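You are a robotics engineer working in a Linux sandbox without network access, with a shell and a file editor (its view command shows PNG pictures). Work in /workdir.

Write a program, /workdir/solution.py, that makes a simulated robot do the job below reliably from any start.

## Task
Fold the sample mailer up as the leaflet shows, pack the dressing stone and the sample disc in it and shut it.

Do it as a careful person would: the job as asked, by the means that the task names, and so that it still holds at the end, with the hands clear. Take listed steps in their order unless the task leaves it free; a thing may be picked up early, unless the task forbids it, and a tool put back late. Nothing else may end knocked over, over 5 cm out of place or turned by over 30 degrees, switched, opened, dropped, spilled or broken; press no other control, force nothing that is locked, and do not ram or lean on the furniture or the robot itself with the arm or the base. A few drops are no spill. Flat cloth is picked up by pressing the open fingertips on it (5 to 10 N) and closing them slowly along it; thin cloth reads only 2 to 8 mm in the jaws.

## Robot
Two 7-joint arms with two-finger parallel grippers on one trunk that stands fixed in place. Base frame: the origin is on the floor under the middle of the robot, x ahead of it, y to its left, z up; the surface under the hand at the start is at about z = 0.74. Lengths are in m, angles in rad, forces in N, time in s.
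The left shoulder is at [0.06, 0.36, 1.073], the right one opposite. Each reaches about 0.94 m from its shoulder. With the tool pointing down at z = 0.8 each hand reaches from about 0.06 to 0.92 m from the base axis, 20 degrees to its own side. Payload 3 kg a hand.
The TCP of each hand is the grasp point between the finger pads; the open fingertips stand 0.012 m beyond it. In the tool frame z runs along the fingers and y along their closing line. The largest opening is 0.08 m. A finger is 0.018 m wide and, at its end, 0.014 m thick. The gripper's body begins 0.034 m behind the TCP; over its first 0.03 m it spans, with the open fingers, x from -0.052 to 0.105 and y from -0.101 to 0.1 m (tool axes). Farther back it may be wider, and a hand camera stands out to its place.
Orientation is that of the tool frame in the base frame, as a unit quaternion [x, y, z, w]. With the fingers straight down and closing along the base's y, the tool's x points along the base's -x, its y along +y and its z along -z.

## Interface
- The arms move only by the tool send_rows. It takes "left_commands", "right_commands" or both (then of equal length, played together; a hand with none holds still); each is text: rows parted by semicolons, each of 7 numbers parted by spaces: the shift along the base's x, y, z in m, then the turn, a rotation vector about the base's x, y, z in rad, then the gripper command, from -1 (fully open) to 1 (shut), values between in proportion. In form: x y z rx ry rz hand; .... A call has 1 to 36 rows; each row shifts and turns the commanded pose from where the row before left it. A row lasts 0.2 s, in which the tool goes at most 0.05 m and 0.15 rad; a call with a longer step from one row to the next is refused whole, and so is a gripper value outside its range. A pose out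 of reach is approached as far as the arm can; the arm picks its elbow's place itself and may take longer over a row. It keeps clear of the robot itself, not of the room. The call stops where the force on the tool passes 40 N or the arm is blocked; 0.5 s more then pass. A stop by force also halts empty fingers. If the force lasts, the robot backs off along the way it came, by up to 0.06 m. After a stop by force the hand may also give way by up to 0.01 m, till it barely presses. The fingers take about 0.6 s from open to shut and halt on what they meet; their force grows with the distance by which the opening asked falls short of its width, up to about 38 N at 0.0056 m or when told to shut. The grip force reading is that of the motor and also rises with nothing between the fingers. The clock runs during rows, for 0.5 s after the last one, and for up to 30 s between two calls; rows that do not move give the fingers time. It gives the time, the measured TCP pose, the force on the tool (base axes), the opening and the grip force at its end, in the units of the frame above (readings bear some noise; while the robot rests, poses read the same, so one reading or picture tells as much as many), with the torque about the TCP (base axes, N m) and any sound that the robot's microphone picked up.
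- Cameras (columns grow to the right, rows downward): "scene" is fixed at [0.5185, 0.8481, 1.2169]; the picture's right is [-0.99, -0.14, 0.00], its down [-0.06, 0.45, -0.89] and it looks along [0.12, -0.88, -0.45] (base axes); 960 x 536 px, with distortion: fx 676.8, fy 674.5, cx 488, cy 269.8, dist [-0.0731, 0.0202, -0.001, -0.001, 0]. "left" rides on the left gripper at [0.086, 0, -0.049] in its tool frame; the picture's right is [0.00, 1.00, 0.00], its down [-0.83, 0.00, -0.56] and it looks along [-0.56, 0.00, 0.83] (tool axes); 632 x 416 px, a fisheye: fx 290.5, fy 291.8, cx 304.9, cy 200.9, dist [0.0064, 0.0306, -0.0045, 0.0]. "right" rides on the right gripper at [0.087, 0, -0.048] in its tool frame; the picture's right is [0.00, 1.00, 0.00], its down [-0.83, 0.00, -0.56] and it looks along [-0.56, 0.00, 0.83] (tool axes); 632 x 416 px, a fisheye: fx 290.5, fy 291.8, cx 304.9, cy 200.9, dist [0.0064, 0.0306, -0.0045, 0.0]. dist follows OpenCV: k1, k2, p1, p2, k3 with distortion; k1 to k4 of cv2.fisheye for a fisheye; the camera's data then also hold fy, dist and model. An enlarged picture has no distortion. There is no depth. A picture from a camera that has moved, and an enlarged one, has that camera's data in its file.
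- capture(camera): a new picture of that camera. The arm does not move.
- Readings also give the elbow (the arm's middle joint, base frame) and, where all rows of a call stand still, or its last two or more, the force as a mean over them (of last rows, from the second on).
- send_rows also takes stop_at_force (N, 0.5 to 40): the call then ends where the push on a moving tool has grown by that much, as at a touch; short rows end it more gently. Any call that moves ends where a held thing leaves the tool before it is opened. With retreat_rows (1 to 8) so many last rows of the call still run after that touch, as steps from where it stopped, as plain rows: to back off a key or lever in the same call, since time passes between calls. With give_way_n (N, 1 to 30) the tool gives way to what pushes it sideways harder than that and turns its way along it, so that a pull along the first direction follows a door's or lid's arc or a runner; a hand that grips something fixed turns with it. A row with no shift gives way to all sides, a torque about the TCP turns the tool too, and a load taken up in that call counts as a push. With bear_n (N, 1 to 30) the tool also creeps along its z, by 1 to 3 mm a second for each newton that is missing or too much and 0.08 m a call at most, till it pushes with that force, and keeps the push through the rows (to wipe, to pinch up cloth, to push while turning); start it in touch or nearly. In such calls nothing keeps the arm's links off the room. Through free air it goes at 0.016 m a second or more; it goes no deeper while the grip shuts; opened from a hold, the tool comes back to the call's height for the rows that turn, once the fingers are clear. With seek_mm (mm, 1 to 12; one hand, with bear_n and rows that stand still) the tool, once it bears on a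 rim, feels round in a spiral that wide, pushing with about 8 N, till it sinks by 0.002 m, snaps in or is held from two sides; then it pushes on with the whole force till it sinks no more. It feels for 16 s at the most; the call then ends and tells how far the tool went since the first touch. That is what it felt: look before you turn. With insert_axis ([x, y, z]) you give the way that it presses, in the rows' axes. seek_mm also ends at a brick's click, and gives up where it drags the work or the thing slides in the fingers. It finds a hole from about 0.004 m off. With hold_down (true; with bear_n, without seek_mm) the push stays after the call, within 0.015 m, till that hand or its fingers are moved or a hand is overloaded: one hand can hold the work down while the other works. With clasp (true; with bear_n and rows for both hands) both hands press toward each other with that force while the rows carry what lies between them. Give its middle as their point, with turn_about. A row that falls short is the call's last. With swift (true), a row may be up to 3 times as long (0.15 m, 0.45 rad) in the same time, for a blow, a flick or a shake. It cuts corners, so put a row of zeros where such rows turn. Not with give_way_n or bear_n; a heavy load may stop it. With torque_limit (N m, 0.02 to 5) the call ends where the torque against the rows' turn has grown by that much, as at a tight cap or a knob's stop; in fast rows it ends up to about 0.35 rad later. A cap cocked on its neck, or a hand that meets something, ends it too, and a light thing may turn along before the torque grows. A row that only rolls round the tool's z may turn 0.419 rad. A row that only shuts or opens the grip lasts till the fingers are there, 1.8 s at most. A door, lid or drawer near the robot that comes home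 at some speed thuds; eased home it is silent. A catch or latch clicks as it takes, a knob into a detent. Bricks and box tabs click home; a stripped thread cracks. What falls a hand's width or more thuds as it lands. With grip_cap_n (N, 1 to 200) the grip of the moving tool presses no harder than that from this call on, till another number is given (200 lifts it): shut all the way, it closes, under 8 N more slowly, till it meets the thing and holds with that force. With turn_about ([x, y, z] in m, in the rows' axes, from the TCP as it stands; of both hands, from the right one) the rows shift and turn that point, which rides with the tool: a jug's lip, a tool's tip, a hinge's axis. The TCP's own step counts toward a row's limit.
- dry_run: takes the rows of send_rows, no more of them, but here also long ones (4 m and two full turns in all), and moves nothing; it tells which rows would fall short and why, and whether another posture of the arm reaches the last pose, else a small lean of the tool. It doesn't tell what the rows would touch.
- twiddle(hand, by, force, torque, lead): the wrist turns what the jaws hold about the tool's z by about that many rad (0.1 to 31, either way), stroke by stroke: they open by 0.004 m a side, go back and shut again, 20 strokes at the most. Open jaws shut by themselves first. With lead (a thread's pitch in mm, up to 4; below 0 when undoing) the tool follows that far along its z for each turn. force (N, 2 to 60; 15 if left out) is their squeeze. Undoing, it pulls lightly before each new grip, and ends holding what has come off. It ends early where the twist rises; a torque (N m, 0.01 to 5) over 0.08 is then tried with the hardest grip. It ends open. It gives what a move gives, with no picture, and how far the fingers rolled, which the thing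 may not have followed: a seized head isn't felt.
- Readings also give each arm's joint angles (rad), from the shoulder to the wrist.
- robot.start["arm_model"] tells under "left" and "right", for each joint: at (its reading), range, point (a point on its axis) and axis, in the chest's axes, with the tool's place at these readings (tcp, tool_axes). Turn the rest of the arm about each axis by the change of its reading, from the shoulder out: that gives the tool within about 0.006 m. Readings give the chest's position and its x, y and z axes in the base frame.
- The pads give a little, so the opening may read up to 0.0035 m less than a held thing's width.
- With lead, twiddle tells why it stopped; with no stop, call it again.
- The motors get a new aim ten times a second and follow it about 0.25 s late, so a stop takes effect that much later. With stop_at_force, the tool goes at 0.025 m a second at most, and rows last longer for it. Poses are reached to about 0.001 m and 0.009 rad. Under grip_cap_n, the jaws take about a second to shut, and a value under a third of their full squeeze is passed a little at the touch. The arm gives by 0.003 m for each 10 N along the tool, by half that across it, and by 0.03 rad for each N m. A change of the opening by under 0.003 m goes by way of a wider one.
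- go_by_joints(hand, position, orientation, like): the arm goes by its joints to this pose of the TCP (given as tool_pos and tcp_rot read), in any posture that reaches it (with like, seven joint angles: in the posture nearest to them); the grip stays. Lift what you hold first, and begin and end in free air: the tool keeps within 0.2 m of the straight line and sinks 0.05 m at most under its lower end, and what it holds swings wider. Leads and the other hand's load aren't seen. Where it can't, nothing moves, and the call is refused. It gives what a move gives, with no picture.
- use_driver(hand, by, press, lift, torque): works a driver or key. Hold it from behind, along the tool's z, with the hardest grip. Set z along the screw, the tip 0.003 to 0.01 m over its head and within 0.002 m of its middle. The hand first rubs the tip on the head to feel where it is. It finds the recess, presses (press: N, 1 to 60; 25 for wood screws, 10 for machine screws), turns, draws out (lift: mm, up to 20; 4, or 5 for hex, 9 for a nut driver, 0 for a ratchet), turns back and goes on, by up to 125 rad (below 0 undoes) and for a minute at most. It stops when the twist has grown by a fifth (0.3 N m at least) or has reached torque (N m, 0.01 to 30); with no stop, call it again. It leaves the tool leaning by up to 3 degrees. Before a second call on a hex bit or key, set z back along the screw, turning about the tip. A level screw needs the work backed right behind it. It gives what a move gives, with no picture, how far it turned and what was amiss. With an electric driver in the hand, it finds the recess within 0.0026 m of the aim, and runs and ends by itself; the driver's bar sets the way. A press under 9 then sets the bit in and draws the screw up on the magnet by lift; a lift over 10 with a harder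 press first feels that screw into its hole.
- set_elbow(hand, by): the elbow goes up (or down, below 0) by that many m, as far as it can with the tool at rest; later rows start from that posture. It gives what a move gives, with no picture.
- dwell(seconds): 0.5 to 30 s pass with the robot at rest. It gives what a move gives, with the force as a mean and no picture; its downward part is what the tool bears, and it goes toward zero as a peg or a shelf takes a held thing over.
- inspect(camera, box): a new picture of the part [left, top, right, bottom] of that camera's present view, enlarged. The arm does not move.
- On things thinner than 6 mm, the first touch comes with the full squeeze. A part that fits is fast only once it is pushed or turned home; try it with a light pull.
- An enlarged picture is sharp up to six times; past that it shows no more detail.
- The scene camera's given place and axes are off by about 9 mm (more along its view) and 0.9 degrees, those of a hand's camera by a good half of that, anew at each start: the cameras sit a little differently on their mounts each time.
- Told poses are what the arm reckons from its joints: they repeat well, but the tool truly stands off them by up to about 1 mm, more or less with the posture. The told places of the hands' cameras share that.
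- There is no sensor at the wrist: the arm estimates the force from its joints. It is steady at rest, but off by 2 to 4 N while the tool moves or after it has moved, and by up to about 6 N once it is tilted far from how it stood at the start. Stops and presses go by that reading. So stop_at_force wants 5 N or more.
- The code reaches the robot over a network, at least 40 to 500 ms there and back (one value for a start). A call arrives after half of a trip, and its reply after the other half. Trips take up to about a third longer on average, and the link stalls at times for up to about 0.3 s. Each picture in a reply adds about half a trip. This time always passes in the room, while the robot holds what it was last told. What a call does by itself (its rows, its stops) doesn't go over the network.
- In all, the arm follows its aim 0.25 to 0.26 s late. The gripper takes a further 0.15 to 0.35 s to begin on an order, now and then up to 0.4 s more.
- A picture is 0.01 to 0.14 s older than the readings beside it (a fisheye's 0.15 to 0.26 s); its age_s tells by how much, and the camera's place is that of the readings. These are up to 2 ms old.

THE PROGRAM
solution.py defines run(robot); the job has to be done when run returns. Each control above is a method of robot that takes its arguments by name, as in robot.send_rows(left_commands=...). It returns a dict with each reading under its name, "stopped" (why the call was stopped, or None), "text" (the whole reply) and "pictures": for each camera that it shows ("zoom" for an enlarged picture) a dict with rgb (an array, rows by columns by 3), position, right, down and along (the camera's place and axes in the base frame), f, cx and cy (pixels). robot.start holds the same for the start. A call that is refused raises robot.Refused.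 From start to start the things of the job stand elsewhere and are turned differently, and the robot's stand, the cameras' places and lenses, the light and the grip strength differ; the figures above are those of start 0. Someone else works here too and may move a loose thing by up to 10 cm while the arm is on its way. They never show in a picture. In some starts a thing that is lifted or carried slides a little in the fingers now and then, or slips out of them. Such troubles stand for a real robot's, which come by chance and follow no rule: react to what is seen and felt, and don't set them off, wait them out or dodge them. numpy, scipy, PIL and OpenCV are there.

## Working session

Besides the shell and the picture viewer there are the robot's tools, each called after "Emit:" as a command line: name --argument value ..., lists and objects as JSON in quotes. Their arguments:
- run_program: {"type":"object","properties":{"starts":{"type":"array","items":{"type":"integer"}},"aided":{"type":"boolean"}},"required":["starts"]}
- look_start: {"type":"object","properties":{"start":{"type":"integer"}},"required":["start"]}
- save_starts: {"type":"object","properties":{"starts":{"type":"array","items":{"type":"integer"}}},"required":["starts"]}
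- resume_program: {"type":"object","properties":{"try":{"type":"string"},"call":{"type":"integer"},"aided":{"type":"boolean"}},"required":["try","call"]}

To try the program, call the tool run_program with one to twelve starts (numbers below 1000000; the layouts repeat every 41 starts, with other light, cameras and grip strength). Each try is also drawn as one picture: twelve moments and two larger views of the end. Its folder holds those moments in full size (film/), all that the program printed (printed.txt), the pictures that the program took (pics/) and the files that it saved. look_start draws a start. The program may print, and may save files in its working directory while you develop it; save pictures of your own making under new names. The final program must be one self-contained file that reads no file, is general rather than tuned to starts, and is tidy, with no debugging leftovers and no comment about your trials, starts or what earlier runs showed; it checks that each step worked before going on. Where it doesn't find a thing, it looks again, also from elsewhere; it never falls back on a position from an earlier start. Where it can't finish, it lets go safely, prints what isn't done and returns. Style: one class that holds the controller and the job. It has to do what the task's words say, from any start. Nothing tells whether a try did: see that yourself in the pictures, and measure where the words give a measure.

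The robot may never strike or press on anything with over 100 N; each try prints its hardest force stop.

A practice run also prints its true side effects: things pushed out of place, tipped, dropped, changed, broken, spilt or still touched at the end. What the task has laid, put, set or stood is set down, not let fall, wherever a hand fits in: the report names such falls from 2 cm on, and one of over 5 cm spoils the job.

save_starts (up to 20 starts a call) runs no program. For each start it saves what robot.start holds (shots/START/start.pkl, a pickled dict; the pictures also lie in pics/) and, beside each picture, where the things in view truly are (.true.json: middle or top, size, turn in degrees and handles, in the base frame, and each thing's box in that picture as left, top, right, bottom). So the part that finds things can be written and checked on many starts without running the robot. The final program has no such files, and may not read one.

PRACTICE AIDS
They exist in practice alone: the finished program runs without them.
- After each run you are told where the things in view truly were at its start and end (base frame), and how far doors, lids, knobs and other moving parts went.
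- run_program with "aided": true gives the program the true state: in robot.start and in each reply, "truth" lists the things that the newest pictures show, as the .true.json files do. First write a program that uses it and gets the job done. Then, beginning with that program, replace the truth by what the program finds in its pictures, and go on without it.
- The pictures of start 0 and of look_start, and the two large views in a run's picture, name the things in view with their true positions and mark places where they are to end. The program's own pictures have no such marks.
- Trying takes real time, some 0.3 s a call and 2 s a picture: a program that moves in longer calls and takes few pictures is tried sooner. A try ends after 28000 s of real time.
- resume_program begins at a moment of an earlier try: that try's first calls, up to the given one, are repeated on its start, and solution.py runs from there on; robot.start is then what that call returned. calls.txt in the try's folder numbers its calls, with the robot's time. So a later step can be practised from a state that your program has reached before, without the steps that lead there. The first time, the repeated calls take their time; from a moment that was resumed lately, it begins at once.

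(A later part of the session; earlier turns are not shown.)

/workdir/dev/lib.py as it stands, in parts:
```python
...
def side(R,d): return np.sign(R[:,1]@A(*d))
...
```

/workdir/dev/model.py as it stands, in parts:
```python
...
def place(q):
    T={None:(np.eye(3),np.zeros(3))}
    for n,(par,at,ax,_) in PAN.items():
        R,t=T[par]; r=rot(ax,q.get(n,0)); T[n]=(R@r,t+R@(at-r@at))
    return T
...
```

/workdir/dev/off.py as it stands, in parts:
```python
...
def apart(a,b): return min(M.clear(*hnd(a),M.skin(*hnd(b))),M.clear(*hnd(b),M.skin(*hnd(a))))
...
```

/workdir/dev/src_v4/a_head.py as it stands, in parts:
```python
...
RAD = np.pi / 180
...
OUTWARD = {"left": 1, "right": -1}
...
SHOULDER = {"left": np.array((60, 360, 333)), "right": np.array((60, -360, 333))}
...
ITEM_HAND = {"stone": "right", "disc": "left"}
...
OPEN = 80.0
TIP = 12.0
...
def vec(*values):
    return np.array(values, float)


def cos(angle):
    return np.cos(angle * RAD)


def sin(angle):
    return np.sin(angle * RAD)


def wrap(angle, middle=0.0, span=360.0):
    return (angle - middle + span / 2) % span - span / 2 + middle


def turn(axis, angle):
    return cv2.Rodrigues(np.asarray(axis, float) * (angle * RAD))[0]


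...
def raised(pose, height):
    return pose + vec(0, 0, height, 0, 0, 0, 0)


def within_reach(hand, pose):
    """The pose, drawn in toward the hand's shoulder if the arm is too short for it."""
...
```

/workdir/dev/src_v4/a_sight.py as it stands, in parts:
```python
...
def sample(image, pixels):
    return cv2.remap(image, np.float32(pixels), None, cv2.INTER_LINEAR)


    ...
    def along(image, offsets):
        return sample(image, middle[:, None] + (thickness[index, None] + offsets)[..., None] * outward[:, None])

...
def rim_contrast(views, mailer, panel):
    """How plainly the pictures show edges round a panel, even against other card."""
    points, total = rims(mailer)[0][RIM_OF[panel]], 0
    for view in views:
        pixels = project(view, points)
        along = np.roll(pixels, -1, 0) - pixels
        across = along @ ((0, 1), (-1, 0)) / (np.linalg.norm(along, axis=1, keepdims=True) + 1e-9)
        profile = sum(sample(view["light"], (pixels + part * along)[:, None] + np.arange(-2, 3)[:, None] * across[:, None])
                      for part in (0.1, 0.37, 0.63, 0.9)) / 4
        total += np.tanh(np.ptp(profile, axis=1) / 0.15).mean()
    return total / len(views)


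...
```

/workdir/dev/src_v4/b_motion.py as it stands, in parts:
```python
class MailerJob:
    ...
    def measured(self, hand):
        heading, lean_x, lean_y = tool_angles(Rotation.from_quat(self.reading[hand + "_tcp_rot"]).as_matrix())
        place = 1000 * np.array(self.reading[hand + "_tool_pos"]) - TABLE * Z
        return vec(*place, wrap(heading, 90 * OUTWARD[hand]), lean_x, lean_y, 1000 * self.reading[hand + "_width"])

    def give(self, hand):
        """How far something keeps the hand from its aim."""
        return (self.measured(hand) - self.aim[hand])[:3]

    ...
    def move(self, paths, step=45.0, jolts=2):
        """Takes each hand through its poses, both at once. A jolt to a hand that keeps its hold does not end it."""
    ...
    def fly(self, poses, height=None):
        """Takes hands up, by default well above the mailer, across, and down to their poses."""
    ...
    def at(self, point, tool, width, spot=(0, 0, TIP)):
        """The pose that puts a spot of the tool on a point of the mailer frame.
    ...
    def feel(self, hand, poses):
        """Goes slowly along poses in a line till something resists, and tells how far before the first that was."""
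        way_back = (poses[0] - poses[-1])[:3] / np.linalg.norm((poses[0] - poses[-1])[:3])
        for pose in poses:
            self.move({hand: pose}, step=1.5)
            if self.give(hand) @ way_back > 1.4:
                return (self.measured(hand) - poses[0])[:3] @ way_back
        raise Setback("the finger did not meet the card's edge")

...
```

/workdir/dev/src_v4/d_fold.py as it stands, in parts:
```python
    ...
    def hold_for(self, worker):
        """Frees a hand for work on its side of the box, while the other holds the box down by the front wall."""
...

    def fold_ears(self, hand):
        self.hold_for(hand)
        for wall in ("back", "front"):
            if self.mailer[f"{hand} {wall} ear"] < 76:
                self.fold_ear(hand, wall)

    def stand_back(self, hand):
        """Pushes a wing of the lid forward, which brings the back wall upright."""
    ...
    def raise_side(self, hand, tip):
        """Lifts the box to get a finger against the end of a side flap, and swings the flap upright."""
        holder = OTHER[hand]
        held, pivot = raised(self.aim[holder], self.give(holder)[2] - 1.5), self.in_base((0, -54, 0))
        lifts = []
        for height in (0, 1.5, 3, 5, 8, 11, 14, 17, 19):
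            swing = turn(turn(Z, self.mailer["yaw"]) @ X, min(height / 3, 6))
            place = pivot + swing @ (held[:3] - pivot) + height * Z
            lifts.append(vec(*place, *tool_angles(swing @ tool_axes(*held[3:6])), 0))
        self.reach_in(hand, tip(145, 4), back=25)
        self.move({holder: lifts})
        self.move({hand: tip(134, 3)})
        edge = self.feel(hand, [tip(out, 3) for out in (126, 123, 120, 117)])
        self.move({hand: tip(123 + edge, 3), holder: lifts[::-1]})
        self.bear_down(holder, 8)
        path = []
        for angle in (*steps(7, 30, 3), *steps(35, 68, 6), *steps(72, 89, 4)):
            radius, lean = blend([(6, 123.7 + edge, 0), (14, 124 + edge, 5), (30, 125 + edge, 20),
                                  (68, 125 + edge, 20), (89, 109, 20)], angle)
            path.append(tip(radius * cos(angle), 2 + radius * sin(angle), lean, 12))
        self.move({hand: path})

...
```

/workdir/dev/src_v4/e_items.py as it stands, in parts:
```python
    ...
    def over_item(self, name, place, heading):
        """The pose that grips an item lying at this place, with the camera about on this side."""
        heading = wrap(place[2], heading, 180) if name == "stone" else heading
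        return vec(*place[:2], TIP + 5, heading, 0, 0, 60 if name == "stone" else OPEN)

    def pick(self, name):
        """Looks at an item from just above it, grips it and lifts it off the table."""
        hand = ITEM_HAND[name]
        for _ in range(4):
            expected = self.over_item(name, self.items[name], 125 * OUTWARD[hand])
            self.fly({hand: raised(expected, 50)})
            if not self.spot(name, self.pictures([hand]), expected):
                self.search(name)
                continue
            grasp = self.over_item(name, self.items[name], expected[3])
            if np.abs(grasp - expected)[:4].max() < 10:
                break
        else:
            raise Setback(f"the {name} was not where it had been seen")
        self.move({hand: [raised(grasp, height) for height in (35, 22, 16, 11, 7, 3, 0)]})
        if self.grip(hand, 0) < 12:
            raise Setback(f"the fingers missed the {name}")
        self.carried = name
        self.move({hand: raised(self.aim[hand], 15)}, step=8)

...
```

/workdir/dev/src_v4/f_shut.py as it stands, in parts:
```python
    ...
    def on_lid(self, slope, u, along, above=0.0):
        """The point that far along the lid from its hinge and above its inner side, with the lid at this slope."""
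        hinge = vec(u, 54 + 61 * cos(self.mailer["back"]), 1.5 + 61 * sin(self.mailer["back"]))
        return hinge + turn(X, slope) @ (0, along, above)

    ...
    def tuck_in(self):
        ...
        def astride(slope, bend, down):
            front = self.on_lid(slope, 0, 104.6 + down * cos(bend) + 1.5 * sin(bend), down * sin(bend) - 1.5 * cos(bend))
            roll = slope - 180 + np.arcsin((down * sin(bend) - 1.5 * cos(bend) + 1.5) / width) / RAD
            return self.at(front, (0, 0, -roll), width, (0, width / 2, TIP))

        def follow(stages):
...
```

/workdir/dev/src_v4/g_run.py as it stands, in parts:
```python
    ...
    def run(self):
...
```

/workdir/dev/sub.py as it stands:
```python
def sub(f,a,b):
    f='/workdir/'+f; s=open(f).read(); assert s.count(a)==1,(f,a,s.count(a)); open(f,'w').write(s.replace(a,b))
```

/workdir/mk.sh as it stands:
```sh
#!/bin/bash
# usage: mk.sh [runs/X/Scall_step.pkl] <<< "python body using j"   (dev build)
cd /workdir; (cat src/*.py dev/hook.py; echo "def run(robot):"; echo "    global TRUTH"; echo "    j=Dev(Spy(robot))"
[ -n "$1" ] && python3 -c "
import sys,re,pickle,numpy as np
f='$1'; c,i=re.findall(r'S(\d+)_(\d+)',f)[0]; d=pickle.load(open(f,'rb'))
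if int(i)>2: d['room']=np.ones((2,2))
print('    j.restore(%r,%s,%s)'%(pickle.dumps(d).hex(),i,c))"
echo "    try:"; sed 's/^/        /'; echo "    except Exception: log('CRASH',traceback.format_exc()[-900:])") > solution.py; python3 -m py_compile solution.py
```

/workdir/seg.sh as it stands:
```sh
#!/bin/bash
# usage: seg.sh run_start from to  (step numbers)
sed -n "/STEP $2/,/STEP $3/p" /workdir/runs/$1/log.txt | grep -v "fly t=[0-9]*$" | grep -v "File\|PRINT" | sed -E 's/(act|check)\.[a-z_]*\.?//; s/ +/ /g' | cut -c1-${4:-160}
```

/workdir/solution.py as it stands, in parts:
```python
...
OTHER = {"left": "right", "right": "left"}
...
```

View /workdir/runs/063_start70/pics/039_right.png

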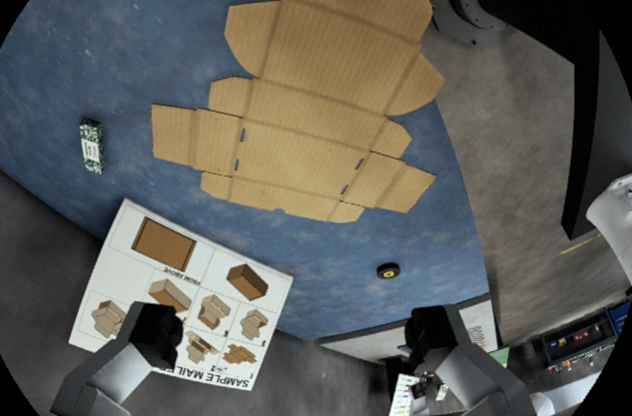

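```bash
cd /workdir && python3 - <<'E'
exec(open('dev/sub.py').read())
sub('src/e_items.py','''        """The pose that grips an item lying at this place, with the camera about on this side."""
        heading = wrap(place[2], heading, 180) if name == "stone" else heading
        return vec(*place[:2], TIP + 5, heading, 0, 0, 60 if name == "stone" else OPEN)
''','''        """The pose that grips an item lying at this place, with the camera about on this side.

        For an item that lies far off, the camera comes to the near side and the wrist leans back.
        """
        inward = SHOULDER[ITEM_HAND[name]][:2] - place[:2]
        bearing = np.arctan2(inward[1], inward[0]) / RAD
        lean = np.interp(np.linalg.norm(inward), (775, 810, 838, 858), (0, 10, 20, 29))
        heading = bearing if lean else heading
        heading = wrap(place[2], heading, 180) if name == "stone" else heading
        pitch, roll = lean * cos(bearing - heading), np.clip(lean * sin(bearing - heading), -8, 8)
        pitch = min(pitch + abs(lean * sin(bearing - heading) - roll), 29)
        return vec(*place[:2], TIP + 5 + abs(roll) / 3, wrap(heading, 90 * OUTWARD[ITEM_HAND[name]]),
                   *(turn(Z, heading) @ (pitch, roll, 0))[:2], 60 - abs(roll) if name == "stone" else OPEN)
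''')
sub('src/e_items.py','self.fly({hand: raised(expected, 50)})','self.fly({hand: within_reach(hand, raised(expected, 50))})')
sub('src/d_fold.py','''    def fold_ears(self, hand):
        self.hold_for(hand)
''','''    def fold_ears(self, hand):
        if self.mailer["back"] < 79 and self.mailer[hand + " back ear"] < 76:
            self.stand_back(hand)
        self.hold_for(hand)
''')
E
./seg.sh 063_start68 10 11 200 | head -40; ./seg.sh 063_start74 08 10 200 | head -50
```

```text
STEP 10rollleftsideov #214
#215 hold_for.bear_down t=479 d=[-0.2 -0.7] -0.1 |r e=[-2. 1.8 6.5] F=[ 1 -1 15] rw=2.9
#216 bear_down t=480 d=[-0.1 -0.6] -0.1 |r e=[-2. 1.9 8. ] F=[ 3 -1 20] rw=2.9
#218 raise_side.reach_in t=487 d=[-0.3 -0.5] -0.1 |r e=[-2.1 2. 8. ] F=[ 3 -1 19] rw=2.9
#219 raise_side t=489 back=86 front=75 d=[-0.1 -3. ] -0.1 tilt9 rw=2.9
#220 raise_side t=490 d=[-0.1 -2.8] -0.3 tilt9 rw=2.9
#221 raise_side.feel t=492 d=[ 1.8 -3. ] -0.3 tilt9 rw=2.9
#222 raise_side t=494 Li=3 Lt=3 Lo=4 front=90 d=[ 1.8 -1.8] -0.3 rw=2.9
#223 raise_side.bear_down t=496 d=[ 1.9 -1.4] -0.1 |r e=[0. 1. 7.8] F=[ 7 -3 20] rw=2.9
#224 raise_side t=501 Li=5 Lt=5 Lo=88 d=[ 1.6 -1.1] -0.2 |r e=[-0.3 1.5 7.7] F=[ 6 -2 19] rw=2.9
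#225 t=505 Li=10 Lt=67 Lo=90 d=[ 1.5 -0.8] -0.3 |r e=[-0.5 1.6 7.7] F=[ 6 -2 19] rw=2.9
#226 t=506 Lt=93 d=[ 1.3 -0.8] -0.3 |r e=[-0.5 1.6 7.7] F=[ 5 -1 18] rw=2.9
#227 t=509 Li=51 Lt=98 Lbe=89 Lo=89 Lfe=89 d=[ 1. -1.] -0.3 |r e=[-0.7 1.7 7.7] F=[ 7 -1 18] rw=2.9
#228 bear_down t=510 d=[ 0.9 -0.9] -0.3 |r e=[-0.7 1.5 3.4] F=[ 6 -1 8] rw=2.9
#229 grip t=512 Li=111 Lt=69 d=[-1.2 -0.3] -0.4 lw=8.9 |r e=[-2.6 1.4 3.6] F=[1 1 8] rw=2.9
#230 grip t=514 d=[-1.2 -0.2] -0.5 lw=9.1 |r e=[-3. 1.5 3.5] F=[1 0 7] rw=2.9
#231 t=516 Li=108 d=[-1.1 -0.2] -0.5 |l e=[-1. 0.5 5.1] F=[-5 -2 12] |r e=[-3. 1.4 3.5] F=[1 1 6] rw=2.9
#232 grip t=517 Li=102 Lt=78 d=[-0.2 -0. ] -0.4 |l e=[-1.4 0.5 4.8] F=[-6 -1 9] lw=9.1 |r e=[-1.9 1.4 3.5] F=[2 1 6] rw=2.9
#233 grip t=519 d=[-0.2 -0.1] -0.4 |r e=[-1.9 1.5 3.5] F=[2 1 7] rw=2.9 OFF left [520.5 89.7 27. 180.3 0. 0. 12.6] [-0. 1.9 5.1 -0.6 0. 0.1] [0.482, 0.52, 0.04, 2.25, -0.052, 0.372, 0.559]
#234 t=520 Li=96 Lt=84 d=[-0.2 -0.1] -0.4 |l e=[-0.2 0.7 5.5] F=[-2 0 8] |r e=[-1.9 1.5 3.5] F=[2 2 6] rw=2.9 TEXT ['heard: click, click']
#235 t=521 d=[-0.2 -0.2] -0.4 |r e=[-1.9 1.5 3.5] F=[2 1 7] rw=2.9
#236 grip t=522 d=[-0.2 -0.2] -0.4 |r e=[-1.9 1.5 3.5] F=[2 1 7] rw=2.9
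#237 t=524 d=[-0.3 -0.2] -0.4 |r e=[-1.9 1.5 3.5] F=[2 1 7] rw=2.9
LOOK18 10rollleftsideov 0.011 #243 [549.6 1.9 -88.9] d=[-0.2 -1. ] -1.3 back=82/86 lid=7/1
STEP 11rollrightsideo #243
STEP 08foldleftearsin #166
#168 hold_for.pinch_front t=367 d=[-1.6 1. ] 0.2 |l e=[-0.2 0.6 5.1] F=[ 2 3 11] lw=2.9
#169 hold_for.pinch_front.pinch.grip t=369 d=[-0.9 -0. ] -0.4 |l e=[-0.1 0.2 5. ] F=[ 2 1 12] lw=2.9 rw=2.9
#170 hold_for.bear_down t=370 d=[-0.9 0.2] -0.4 |l e=[-0.1 0.4 5. ] F=[ 2 2 12] lw=2.9 |r e=[1.4 0.5 6.2] F=[ 0 -3 17] rw=2.9
#171 hold_for.release t=371 d=[-1.1 0.2] -0.3 lw=2.9 |r e=[1.4 0.6 6.2] F=[ 1 -3 17] rw=2.9
#172 hold_for.release.let_go.grip t=373 d=[-1.1 0.2] -0.2 |r e=[1.3 0.6 6.2] F=[ 0 -2 17] rw=2.9
#173 hold_for.release.let_go t=374 d=[-1.2 0.3] -0.1 |r e=[1.3 0.7 6.2] F=[ 1 -1 15] rw=2.9
#175 fold_ear.reach_in t=378 Lbe=-11 back=61 d=[-0.1 1.9] -1.1 |l e=[-6.9 5.5 7.7] F=[-9 7 16] |r e=[1.5 1.3 6.2] F=[ 2 0 16] rw=2.9
#176 fold_ear t=381 Lbe=-4 back=87 d=[0.7 0.1] 0.3 rw=2.9 TEXT ['stopped in row 12 (left hand): the force on the tool passed its limit at 42 N (the readings are from after the stop); the commanded pos
#177 withdraw t=382 d=[0.7 0.2] 0.3 rw=2.9
#178 withdraw t=384 d=[0.7 0.2] 0.3 rw=2.9
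#179 withdraw t=385 d=[0.7 0.2] 0.3 rw=2.9
#180 withdraw.grip t=386 front=88 d=[0.7 0.2] 0.3
#181 withdraw t=388 d=[0.7 0.2] 0.4
LOOK15 08foldleftearsin 0.005 #185 [555.8 -4.9 -90.2] d=[-0.8 1.1] 0.3 back=87/87 Lbe=-2/-4
STEP 08foldleftearsin #185
#187 hold_for.pinch_front t=397 d=[-0.9 1.1] 0.3
#188 hold_for.pinch_front.pinch.grip t=399 front=90 d=[-0.4 -0.5] -0.2 rw=2.9
#189 hold_for.bear_down t=400 d=[-0.5 -0.1] -0.1 |r e=[0.1 0.4 5.5] F=[-1 -1 16] rw=2.9
#191 fold_ear.reach_in t=406 d=[-0.6 -0.1] -0.0 |r e=[0.1 0.4 5.5] F=[-3 -1 16] rw=2.9
#192 fold_ear t=412 Lbe=162 back=71 d=[-0.6 -0.1] -0.0 |r e=[0.1 0.4 5.5] F=[-2 -1 16] rw=2.9
#194 fold_ear t=420 Lbe=95 d=[-0.6 -0.1] -0.0 |r e=[-0. 0.7 5.6] F=[ 0 -1 16] rw=2.9
#195 fold_ear t=421 d=[-0.6 -0.1] 0.0 |r e=[-0. 0.7 5.6] F=[-1 -1 16] rw=2.9
#197 fold_ear.reach_in t=424 d=[-0.6 -0. ] -0.0 |r e=[-0. 0.7 5.6] F=[-2 -1 16] rw=2.9
#198 fold_ear t=430 Lfe=161 d=[-0.4 0.6] -0.2 |r e=[-0. 0.8 5.6] F=[-1 0 15] rw=2.9
#200 fold_ear t=438 Lfe=94 d=[-0.4 0.4] -0.1 |r e=[0.1 0.9 5.5] F=[-1 0 14] rw=2.9
#201 fold_ear t=439 d=[-0.4 0.4] -0.1 |r e=[0.1 0.9 5.5] F=[ 0 0 14] rw=2.9
LOOK16 08foldleftearsin 0.005 #207 [555.2 -4.8 -90.5] d=[-0.3 0.8] 0.2 back=72/71
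STEP 09standbackwallu #207
#208 hold_for.bear_down t=448 d=[-0.3 0.8] 0.2 |r e=[-0. 1.1 6.5] F=[ 0 -1 17] rw=2.9
#210 t=452 d=[-0.5 0.8] 0.2 |r e=[-0.1 1.2 6.5] F=[ 0 0 16] rw=2.9
#211 t=456 back=90 d=[-0.8 0.8] 0.3 |r e=[-0.2 1.2 6.5] F=[ 1 -2 17] rw=2.9
LOOK17 09standbackwallu 0.007 #217 [555.4 -4.9 -90.3] d=[-1. 0.8] 0.2 back=88/90 lid=5/2
STEP 10rollleftsideov #217
```

```bash
cd /workdir && ./seg.sh 063_start68 11 12 220 | head -36; grep -h "raise_side.feel" runs/063_*/log.txt | sed -E 's/ +/ /g' | cut -c1-170 | head -60
```

```text
STEP 11rollrightsideo #243
#245 hold_for.pinch_front t=538 d=[-0.3 -1.5] -1.1 |r e=[-2. 1.4 3.4] F=[2 2 8] rw=2.9
#246 hold_for.pinch_front.pinch.grip t=540 d=[-0.5 -1.5] -1.0 lw=2.9 |r e=[-1.9 1.4 3.4] F=[1 2 7] rw=2.9
#247 hold_for.bear_down t=541 d=[-0.5 -0.9] -1.0 |l e=[-0.2 -0.3 6.4] F=[-2 -3 14] lw=2.9 |r e=[-1.9 1.5 3.4] F=[1 4 7] rw=2.9
#248 hold_for.release t=542 d=[-0.6 -0.6] -0.8 |l e=[-0.2 0.1 6.4] F=[-3 -3 15] lw=2.9 rw=2.9
#249 hold_for.release.let_go.grip t=544 d=[-0.7 -0.1] -0.6 |l e=[-0.3 0.2 6.3] F=[-3 -2 15] lw=2.9
#250 hold_for.release.let_go t=545 d=[-1.2 0.1] -0.3 |l e=[-0.3 0.4 6.3] F=[-4 -2 14] lw=2.9
#251 bear_down t=546 d=[-1.1 0.2] -0.3 |l e=[-0.3 0.7 7.9] F=[-3 -5 22] lw=2.9
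#253 raise_side.reach_in t=553 d=[-0.7 0.6] -0.5 |l e=[0.1 0.8 8.1] F=[-4 -1 20] lw=2.9
#254 raise_side t=556 d=[-1.4 -2.4] 0.8 tilt6 lw=2.9
#255 raise_side t=557 d=[-1.3 -1.6] 0.6 tilt6 lw=2.9
#256 raise_side.feel t=559 d=[-5.2 -1.4] 0.6 tilt6 |l e=[-3.5 0.1 -0. ] F=[-9 0 -1] lw=2.9 |r e=[0.7 0.5 0.3] F=[8 0 1]
#257 raise_side.feel t=560 Ri=5 Rt=5 d=[-7. -1.3] 1.0 tilt7 |l e=[-3.3 0.1 0.1] F=[-8 0 -1] lw=2.9 |r e=[0.8 0.7 0.8] F=[7 0 0]
#258 raise_side.feel t=562 Ri=8 Rt=8 Ro=2 d=[-8.8 -1.6] 1.3 tilt8 |l e=[-3. -0. -0.] F=[-7 -1 -1] lw=2.9 |r e=[0.7 0.4 0.3] F=[ 7 -1 0]
#259 raise_side.feel t=563 Ro=5 d=[-10.8 -1.8] 1.5 tilt9 lw=2.9 |r e=[0.9 1.5 0.8] F=[ 8 -1 1]
#260 withdraw t=564 d=[-12.5 -1.6] 1.3 tilt9 lw=2.9
#261 withdraw.grip t=565 Ri=1 Rt=1 d=[-17.5 2.3] -0.5
#262 withdraw t=567 Ro=0 d=[-17.5 2.3] -0.5
#263 withdraw t=568 d=[-17.5 2.3] -0.5
#264 withdraw t=570 d=[-17.5 2.3] -0.5
LOOK19 11rollrightsideo 0.006 #268 [550.6 19.9 -89.5] d=[0.4 0.2] 0.0 back=86/86 lid=2/0 tuck=-6/0
STEP 11rollrightsideo #268
#270 hold_for.pinch_front t=581 d=[0.4 0.3] 0.0
#271 hold_for.pinch_front.pinch.grip t=582 d=[ 0.9 -0.4] -0.3 lw=2.9
#272 hold_for.bear_down t=584 d=[1. 0.1] -0.3 |l e=[0.1 0.7 6.4] F=[-2 -3 15] lw=2.9
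#273 bear_down t=585 d=[1. 0.2] -0.3 |l e=[0.2 0.7 8. ] F=[-2 0 18] lw=2.9
#275 raise_side.reach_in t=590 d=[0.9 0.5] -0.3 |l e=[0.2 0.7 8. ] F=[-4 0 22] lw=2.9
#276 raise_side t=593 d=[ 0.3 -7.4] 1.8 tilt6 lw=2.9
#277 raise_side t=594 d=[-0.8 -2. ] 0.5 tilt6 lw=2.9
#278 raise_side.feel t=596 Ri=8 Rt=8 d=[-5.6 -1.7] 0.8 tilt8 |l e=[-2.7 0.2 -0.2] F=[-7 0 -1] lw=2.9 |r e=[-0.3 0.8 0. ] F=[7 2 0]
#279 raise_side.feel t=596 Ri=10 Rt=10 Ro=3 d=[-7.6 -1.8] 1.2 tilt8 |l e=[-2.9 0.3 -0.2] F=[-7 -1 0] lw=2.9 |r e=[-0.5 0.7 0.5] F=[8 3 1]
#280 raise_side.feel t=598 Rt=8 Ro=7 d=[-9.2 -2.1] 1.2 tilt9 |l e=[-3.4 0.2 -0. ] F=[-8 1 0] lw=2.9 |r e=[0.6 1.1 0.3] F=[10 3 2] rw=56.9
#281 raise_side.feel t=599 d=[-10.2 -2. ] 1.3 tilt9 |l e=[-4.6 0.1 0.1] F=[-10 0 0] lw=2.9 |r e=[1.7 1.1 0.9] F=[13 4 3] rw=56.4
#282 raise_side t=601 Ri=12 Rt=10 Ro=1 d=[-8.9 1.5] -0.1 tilt1 |l e=[-8.5 1.5 3.8] F=[-19 -2 8] lw=2.9 |r e=[3. 2. 1.8] F=[14 4 4] rw=56.2
#283 raise_side.bear_down t=603 d=[-8.6 1.9] -0.2 |l e=[-8.9 1.9 5.5] F=[-20 -4 13] lw=2.9 |r e=[3.4 1.7 2.1] F=[15 5 4] rw=55.9
#284 raise_side t=608 Ri=23 Ro=81 d=[-1.4 1.3] -0.3 |l e=[-1.6 1.4 5.4] F=[-8 1 11] lw=2.9
#201 act.roll_side.raise_side.feel t=439 d=[ 1.9 -1.8] -0.1 tilt9 rw=2.9
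#236 act.roll_side.raise_side.feel t=502 d=[-2.2 -4.1] 1.1 tilt6 lw=2.9
#198 act.roll_side.raise_side.feel t=448 d=[ 2.8 -3.3] -0.1 tilt9 lw=56.8 rw=2.9
#199 act.roll_side.raise_side.feel t=449 d=[ 4.3 -3.4] -0.1 tilt9 lw=56.4 rw=2.9
#234 act.roll_side.raise_side.feel t=513 d=[-2.3 -1.9] 0.7 tilt7 lw=2.9 |r e=[ 1.2 -0.1 0. ] F=[ 7 -1 -1] rw=56.8
#235 act.roll_side.raise_side.feel t=514 Rt=5 Ro=4 Ri=4 d=[-4.7 -1.8] 0.9 tilt8 lw=2.9 rw=56.8
#236 act.roll_side.raise_side.feel t=515 Rt=7 Ri=6 d=[-5.8 -2. ] 1.2 tilt9 lw=2.9 rw=56.8
#200 act.roll_side.raise_side.feel t=439 Lo=2 d=[ 2.2 -1.9] -0.1 tilt8 rw=3.0
#235 act.roll_side.raise_side.feel t=501 d=[-4. -2.9] 1.4 tilt7 lw=3.0
#198 act.roll_side.raise_side.feel t=448 d=[ 2.1 -2.4] 0.0 tilt8 rw=2.9
#272 act.roll_side.raise_side.feel t=580 d=[-1.9 -6.4] 2.1 tilt6 lw=2.9
#204 act.roll_side.raise_side.feel t=488 d=[ 2.2 -1.2] -0.1 tilt8 |r e=[ 2.2 0.5 -0.2] F=[ 7 0 -1] rw=2.9
#250 act.roll_side.raise_side.feel t=575 d=[-5.9 -3.2] 1.0 tilt7 lw=2.9
#251 act.roll_side.raise_side.feel t=576 d=[-6.2 -3.1] 1.0 tilt7 |l e=[-1.9 -1.1 -0.3] F=[-6 -2 -1] lw=2.9 |r e=[ 0.7 0.5 -0.6] F=[ 6 -1 -3]
#252 act.roll_side.raise_side.feel t=578 d=[-7.9 -3. ] 1.1 tilt7 |l e=[-3.7 -1. -0.7] F=[-8 -5 -1] lw=2.9 |r e=[ 1.5 0.7 -0.8] F=[ 8 2 -2] rw=56.9
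#201 act.roll_side.raise_side.feel t=455 d=[ 2.6 -2.3] -0.2 tilt9 rw=2.9
#202 act.roll_side.raise_side.feel t=456 d=[ 3.7 -1.9] -0.1 tilt8 |l e=[-2.7 0.5 -0.4] F=[-7 2 0] lw=56.4 |r e=[3.5 0.5 0.2] F=[ 6 -2 5] rw=2.9
#234 act.roll_side.raise_side.feel t=516 Ri=4 Rt=4 Ro=3 d=[-4.1 -2. ] 0.9 tilt7 lw=2.9 |r e=[0.9 0.4 0.5] F=[6 3 3]
#235 act.roll_side.raise_side.feel t=517 Ri=5 Rt=6 Ro=5 d=[-5.7 -2.5] 1.0 tilt8 lw=2.9
#236 act.roll_side.raise_side.feel t=518 Ri=7 Rt=8 d=[-7.2 -2.7] 1.3 tilt9 lw=2.9
#201 act.roll_side.raise_side.feel t=469 d=[ 2.6 -4.5] -0.3 tilt9 rw=2.9
#202 act.roll_side.raise_side.feel t=470 d=[ 4. -3.6] -0.2 tilt8 |l e=[-2.7 -0. -0.1] F=[-6 0 0] lw=56.9 |r e=[ 2.8 -0.1 -0.2] F=[ 7 -2 0] rw=2.9
#237 act.roll_side.raise_side.feel t=536 d=[-2.4 -3.9] 1.2 tilt6 lw=2.9
#221 act.roll_side.raise_side.feel t=492 d=[ 1.8 -3. ] -0.3 tilt9 rw=2.9
#256 act.roll_side.raise_side.feel t=559 d=[-5.2 -1.4] 0.6 tilt6 |l e=[-3.5 0.1 -0. ] F=[-9 0 -1] lw=2.9 |r e=[0.7 0.5 0.3] F=[8 0 1]
#257 act.roll_side.raise_side.feel t=560 Ri=5 Rt=5 d=[-7. -1.3] 1.0 tilt7 |l e=[-3.3 0.1 0.1] F=[-8 0 -1] lw=2.9 |r e=[0.8 0.7 0.8] F=[7 0 0]
#258 act.roll_side.raise_side.feel t=562 Ri=8 Rt=8 Ro=2 d=[-8.8 -1.6] 1.3 tilt8 |l e=[-3. -0. -0.] F=[-7 -1 -1] lw=2.9 |r e=[0.7 0.4 0.3] F=[ 7 -1 0]
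#259 act.roll_side.raise_side.feel t=563 Ro=5 d=[-10.8 -1.8] 1.5 tilt9 lw=2.9 |r e=[0.9 1.5 0.8] F=[ 8 -1 1]
#278 act.roll_side.raise_side.feel t=596 Ri=8 Rt=8 d=[-5.6 -1.7] 0.8 tilt8 |l e=[-2.7 0.2 -0.2] F=[-7 0 -1] lw=2.9 |r e=[-0.3 0.8 0. ] F=[7 2 0]
#279 act.roll_side.raise_side.feel t=596 Ri=10 Rt=10 Ro=3 d=[-7.6 -1.8] 1.2 tilt8 |l e=[-2.9 0.3 -0.2] F=[-7 -1 0] lw=2.9 |r e=[-0.5 0.7 0.5] F=[8 3 1]
#280 act.roll_side.raise_side.feel t=598 Rt=8 Ro=7 d=[-9.2 -2.1] 1.2 tilt9 |l e=[-3.4 0.2 -0. ] F=[-8 1 0] lw=2.9 |r e=[0.6 1.1 0.3] F=[10 3 2] rw=56.9
#281 act.roll_side.raise_side.feel t=599 d=[-10.2 -2. ] 1.3 tilt9 |l e=[-4.6 0.1 0.1] F=[-10 0 0] lw=2.9 |r e=[1.7 1.1 0.9] F=[13 4 3] rw=56.4
#202 act.roll_side.raise_side.feel t=440 d=[ 2.6 -1.1] 0.2 tilt8 rw=2.8
#240 act.roll_side.raise_side.feel t=507 d=[-3.6 -2.8] 1.3 tilt6 lw=2.8
#224 act.roll_side.raise_side.feel t=476 d=[ 2.2 -1.8] -0.1 tilt9 rw=2.9
#256 act.roll_side.raise_side.feel t=534 d=[-2.6 -3.6] 0.2 tilt5 lw=2.9
#198 act.roll_side.raise_side.feel t=461 d=[ 3.6 -1.7] -0.0 tilt8 rw=2.8
#199 act.roll_side.raise_side.feel t=462 d=[ 4.8 -1.6] -0.2 tilt8 |l e=[-2.5 0.3 -1.4] F=[-7 0 1] |r e=[3.3 0.6 0.1] F=[ 7 -1 2] rw=2.8
#231 act.roll_side.raise_side.feel t=524 d=[-1.9 -1.9] 0.9 tilt6 lw=2.8 |r e=[ 2.1 0.4 -0.4] F=[7 1 0]
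```

```bash
cd /workdir && python3 - <<'E'
exec(open('dev/sub.py').read())
sub('src/b_motion.py','''        """Goes slowly along poses in a line till something resists, and tells how far before the first that was."""
        way_back = (poses[0] - poses[-1])[:3] / np.linalg.norm((poses[0] - poses[-1])[:3])
        for pose in poses:
            self.move({hand: pose}, step=1.5)
            if self.give(hand) @ way_back > 1.4:
                return (self.measured(hand) - poses[0])[:3] @ way_back
''','''        """Goes along poses in a line till the card keeps the hands apart. Tells how far before the first it began."""
        def squeeze():
            return (self.give(hand) - self.give(OTHER[hand])) @ way_back

        way_back = (poses[0] - poses[-1])[:3] / np.linalg.norm((poses[0] - poses[-1])[:3])
        unloaded = squeeze()
        for pose in poses:
            self.move({hand: pose}, step=1.5)
            if squeeze() - unloaded > 2.5:
                return (pose - poses[0])[:3] @ way_back + squeeze() - unloaded
''')
sub('src/d_fold.py','for out in (126, 123, 120, 117)])','for out in (126, 123, 120, 117)]) - 2.3')
sub('src/a_sight.py','''        profile = sum(sample(view["light"], (pixels + part * along)[:, None] + np.arange(-2, 3)[:, None] * across[:, None])
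                      for part in (0.1, 0.37, 0.63, 0.9)) / 4
''','''        comb = pixels[:, None] + np.arange(-2, 3)[:, None] * across[:, None]
        profile = sum(sample(view["light"], comb + part * along[:, None]) for part in (0.1, 0.37, 0.63, 0.9)) / 4
''')
sub('src/f_shut.py','''            front = self.on_lid(slope, 0, 104.6 + down * cos(bend) + 1.5 * sin(bend), down * sin(bend) - 1.5 * cos(bend))
            roll = slope - 180 + np.arcsin((down * sin(bend) - 1.5 * cos(bend) + 1.5) / width) / RAD
            return self.at(front, (0, 0, -roll), width, (0, width / 2, TIP))
''','''            _, beyond, above = turn(X, bend) @ (0, down, -1.5)
            roll = slope - 180 + np.arcsin((above + 1.5) / width) / RAD
            return self.at(self.on_lid(slope, 0, 104.6 + beyond, above), (0, 0, -roll), width, (0, width / 2, TIP))
''')
E
awk 'length>120{print FILENAME": "FNR}' src/*.py; cat dev/fake.py | head -60; ./final.sh; python3 -m pyflakes solution.py 2>&1 | head
```

```text
"kinematic dry run of the whole flow: reach, heading range, hand-hand distance, fly collisions"
import sys,glob,pickle; sys.path.insert(0,'dev')
import model as M, arm
from scipy.spatial import cKDTree
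exec(''.join(open(f).read() for f in sorted(glob.glob('src/*.py'))))
np.set_printoptions(precision=0,suppress=True,linewidth=200)
SK=M.skin(np.zeros(3),np.eye(3),60); SK=SK[np.unique(np.round(SK/14),axis=0,return_index=True)[1]]; TREE=cKDTree(SK)
def where():
    f=sys._getframe(2); o=[]
    while f and f.f_code.co_name not in('attempt','run','go'):
        if f.f_code.co_name[0]!='<' and f.f_code.co_name not in o[-1:]: o.append(f.f_code.co_name)
        f=f.f_back
    return '.'.join(o[::-1])
class Fake(MailerJob):
    def __init__(s,l):
        s.aim={'left':vec(590,320,274,180,0,0,80),'right':vec(577,-130,330,-180,0,0,80)}
        MailerJob.__init__(s,type('R',(),{'start':{'stopped':None}})); s.q={h:arm.AM[h]['at'] for h in HANDS}; s.l=l; s.bad={}; s.t=0; s.pics=0
    def measured(s,h): p=s.aim[h].copy(); p[6]=p[6] or (32 if s.carried or 'pick' in where() else 3); return p
    def give(s,h): return np.zeros(3)
    def bear_down(s,*a): s.t+=1
    def feel(s,h,p): s.move({h:p[0]}); return 3
    def wait(s,t): s.t+=t
    def pictures(s,h): s.pics+=len(h); return []
    def spot(s,*a,**k): return True
    def flag(s,k,v):
        k=k+' '+s.w; s.bad[k]=max(s.bad.get(k,-1e9),round(v))
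    def move(s,paths,step=45.):
        rows={h:s.rows_through(h,p,step) for h,p in paths.items()}; s.w=where(); n=max(map(len,rows.values())); s.t+=0.8+0.2*n
        P=rims(s.mailer)[0]
        for i in range(n):
            for h,r in rows.items():
                p=r[min(i,len(r)-1)]; A=tool_axes(*p[3:6])
                if Rotation.from_matrix(A@tool_axes(*s.aim[h][3:6]).T).magnitude()>0.149: s.flag('turn',1)
                s.aim[h]=p; up=-A[:,2]; d=p[:3]+207*up-(60,360*OUTWARD[h],333); rad=d-up*(d@up); w=np.linalg.norm(d-88*rad/np.linalg.norm(rad))
                if w>700: s.flag('reach '+h,w)
                if w<215: s.flag('near '+h,-w)
                if DETAIL:
                    q=s.q[h]=arm.ik(h,p[:3],A,s.q[h])[0]; lo,hi=arm.AM[h]['range'].T; o=np.maximum(q-hi,lo-q)/RAD
                    if o.max()>-8: s.flag('joint%d '%(o.argmax()+1)+h,o.max())
                    if q[5]<0.08: s.flag('singular '+h,-q[5]/RAD)
                    if p[2]>280 and o.max()>0: s.q[h]=arm.AM[h]['at']
                if (s.w.endswith('fly') and 2<i<len(r) or s.w.endswith('reach_in')) and DETAIL:
                    c=M.clear(p[:3],A,p[6],P)
                    if c<8: s.flag('hit '+h,-c); print('HIT',s.w,h,i,len(r),round(c),s.in_mailer(p),p[2:])
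            a,b=s.aim['left'],s.aim['right']
            if np.linalg.norm((a-b)[:3])<330 and (i%2 or i==n-1):
                d=TREE.query((SK@tool_axes(*a[3:6]).T+a[:3]-b[:3])@tool_axes(*b[3:6]),distance_upper_bound=50)[0].min()
                if d<40: s.flag('apart',-d)
    def look(s,*c):
        free=dict.fromkeys([h for h in HANDS if h not in s.holds],s.in_base((0,25,45)))
        for b in (125,80)[:3-len(free)]: s.view_from(free,b,48,390)
    def survey(s):
        l=s.l; s.overview(HANDS,490,230,86); s.overview(HANDS,770,200,58)
        s.mailer.update(x=1000*l['m']['centre'][0],y=1000*l['m']['centre'][1],yaw=l['m']['yaw'])
        mid=dict.fromkeys(HANDS,s.in_base((0,60,0))); s.view_from(mid,125,52,420); s.view_from(mid,70,52,340)
        far=min(970,1000*l['leaf'][:,0].min()); near=l['near']
        s.room=np.minimum(MAP[...,0]-near,np.hypot(np.maximum(far-MAP[...,0],0),np.maximum(abs(MAP[...,1])-220,0)))
        s.bench={"flat": vec(max(min(580, far - 260), near + 205), 0),"box": vec(max(min(560, far - 280), near + 95), 0)}
        s.items={k:vec(*(1000*vec(*l[k]['centre'][:2])),l[k]['yaw']) for k in ITEM_HAND}
    def go(s):
1337 solution.py
python3.13: No module named pyflakes
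```

```bash
cd /workdir && ./mk.sh <<'E'
j.limit=4; j.run()
E
```

```text
(no output)
```

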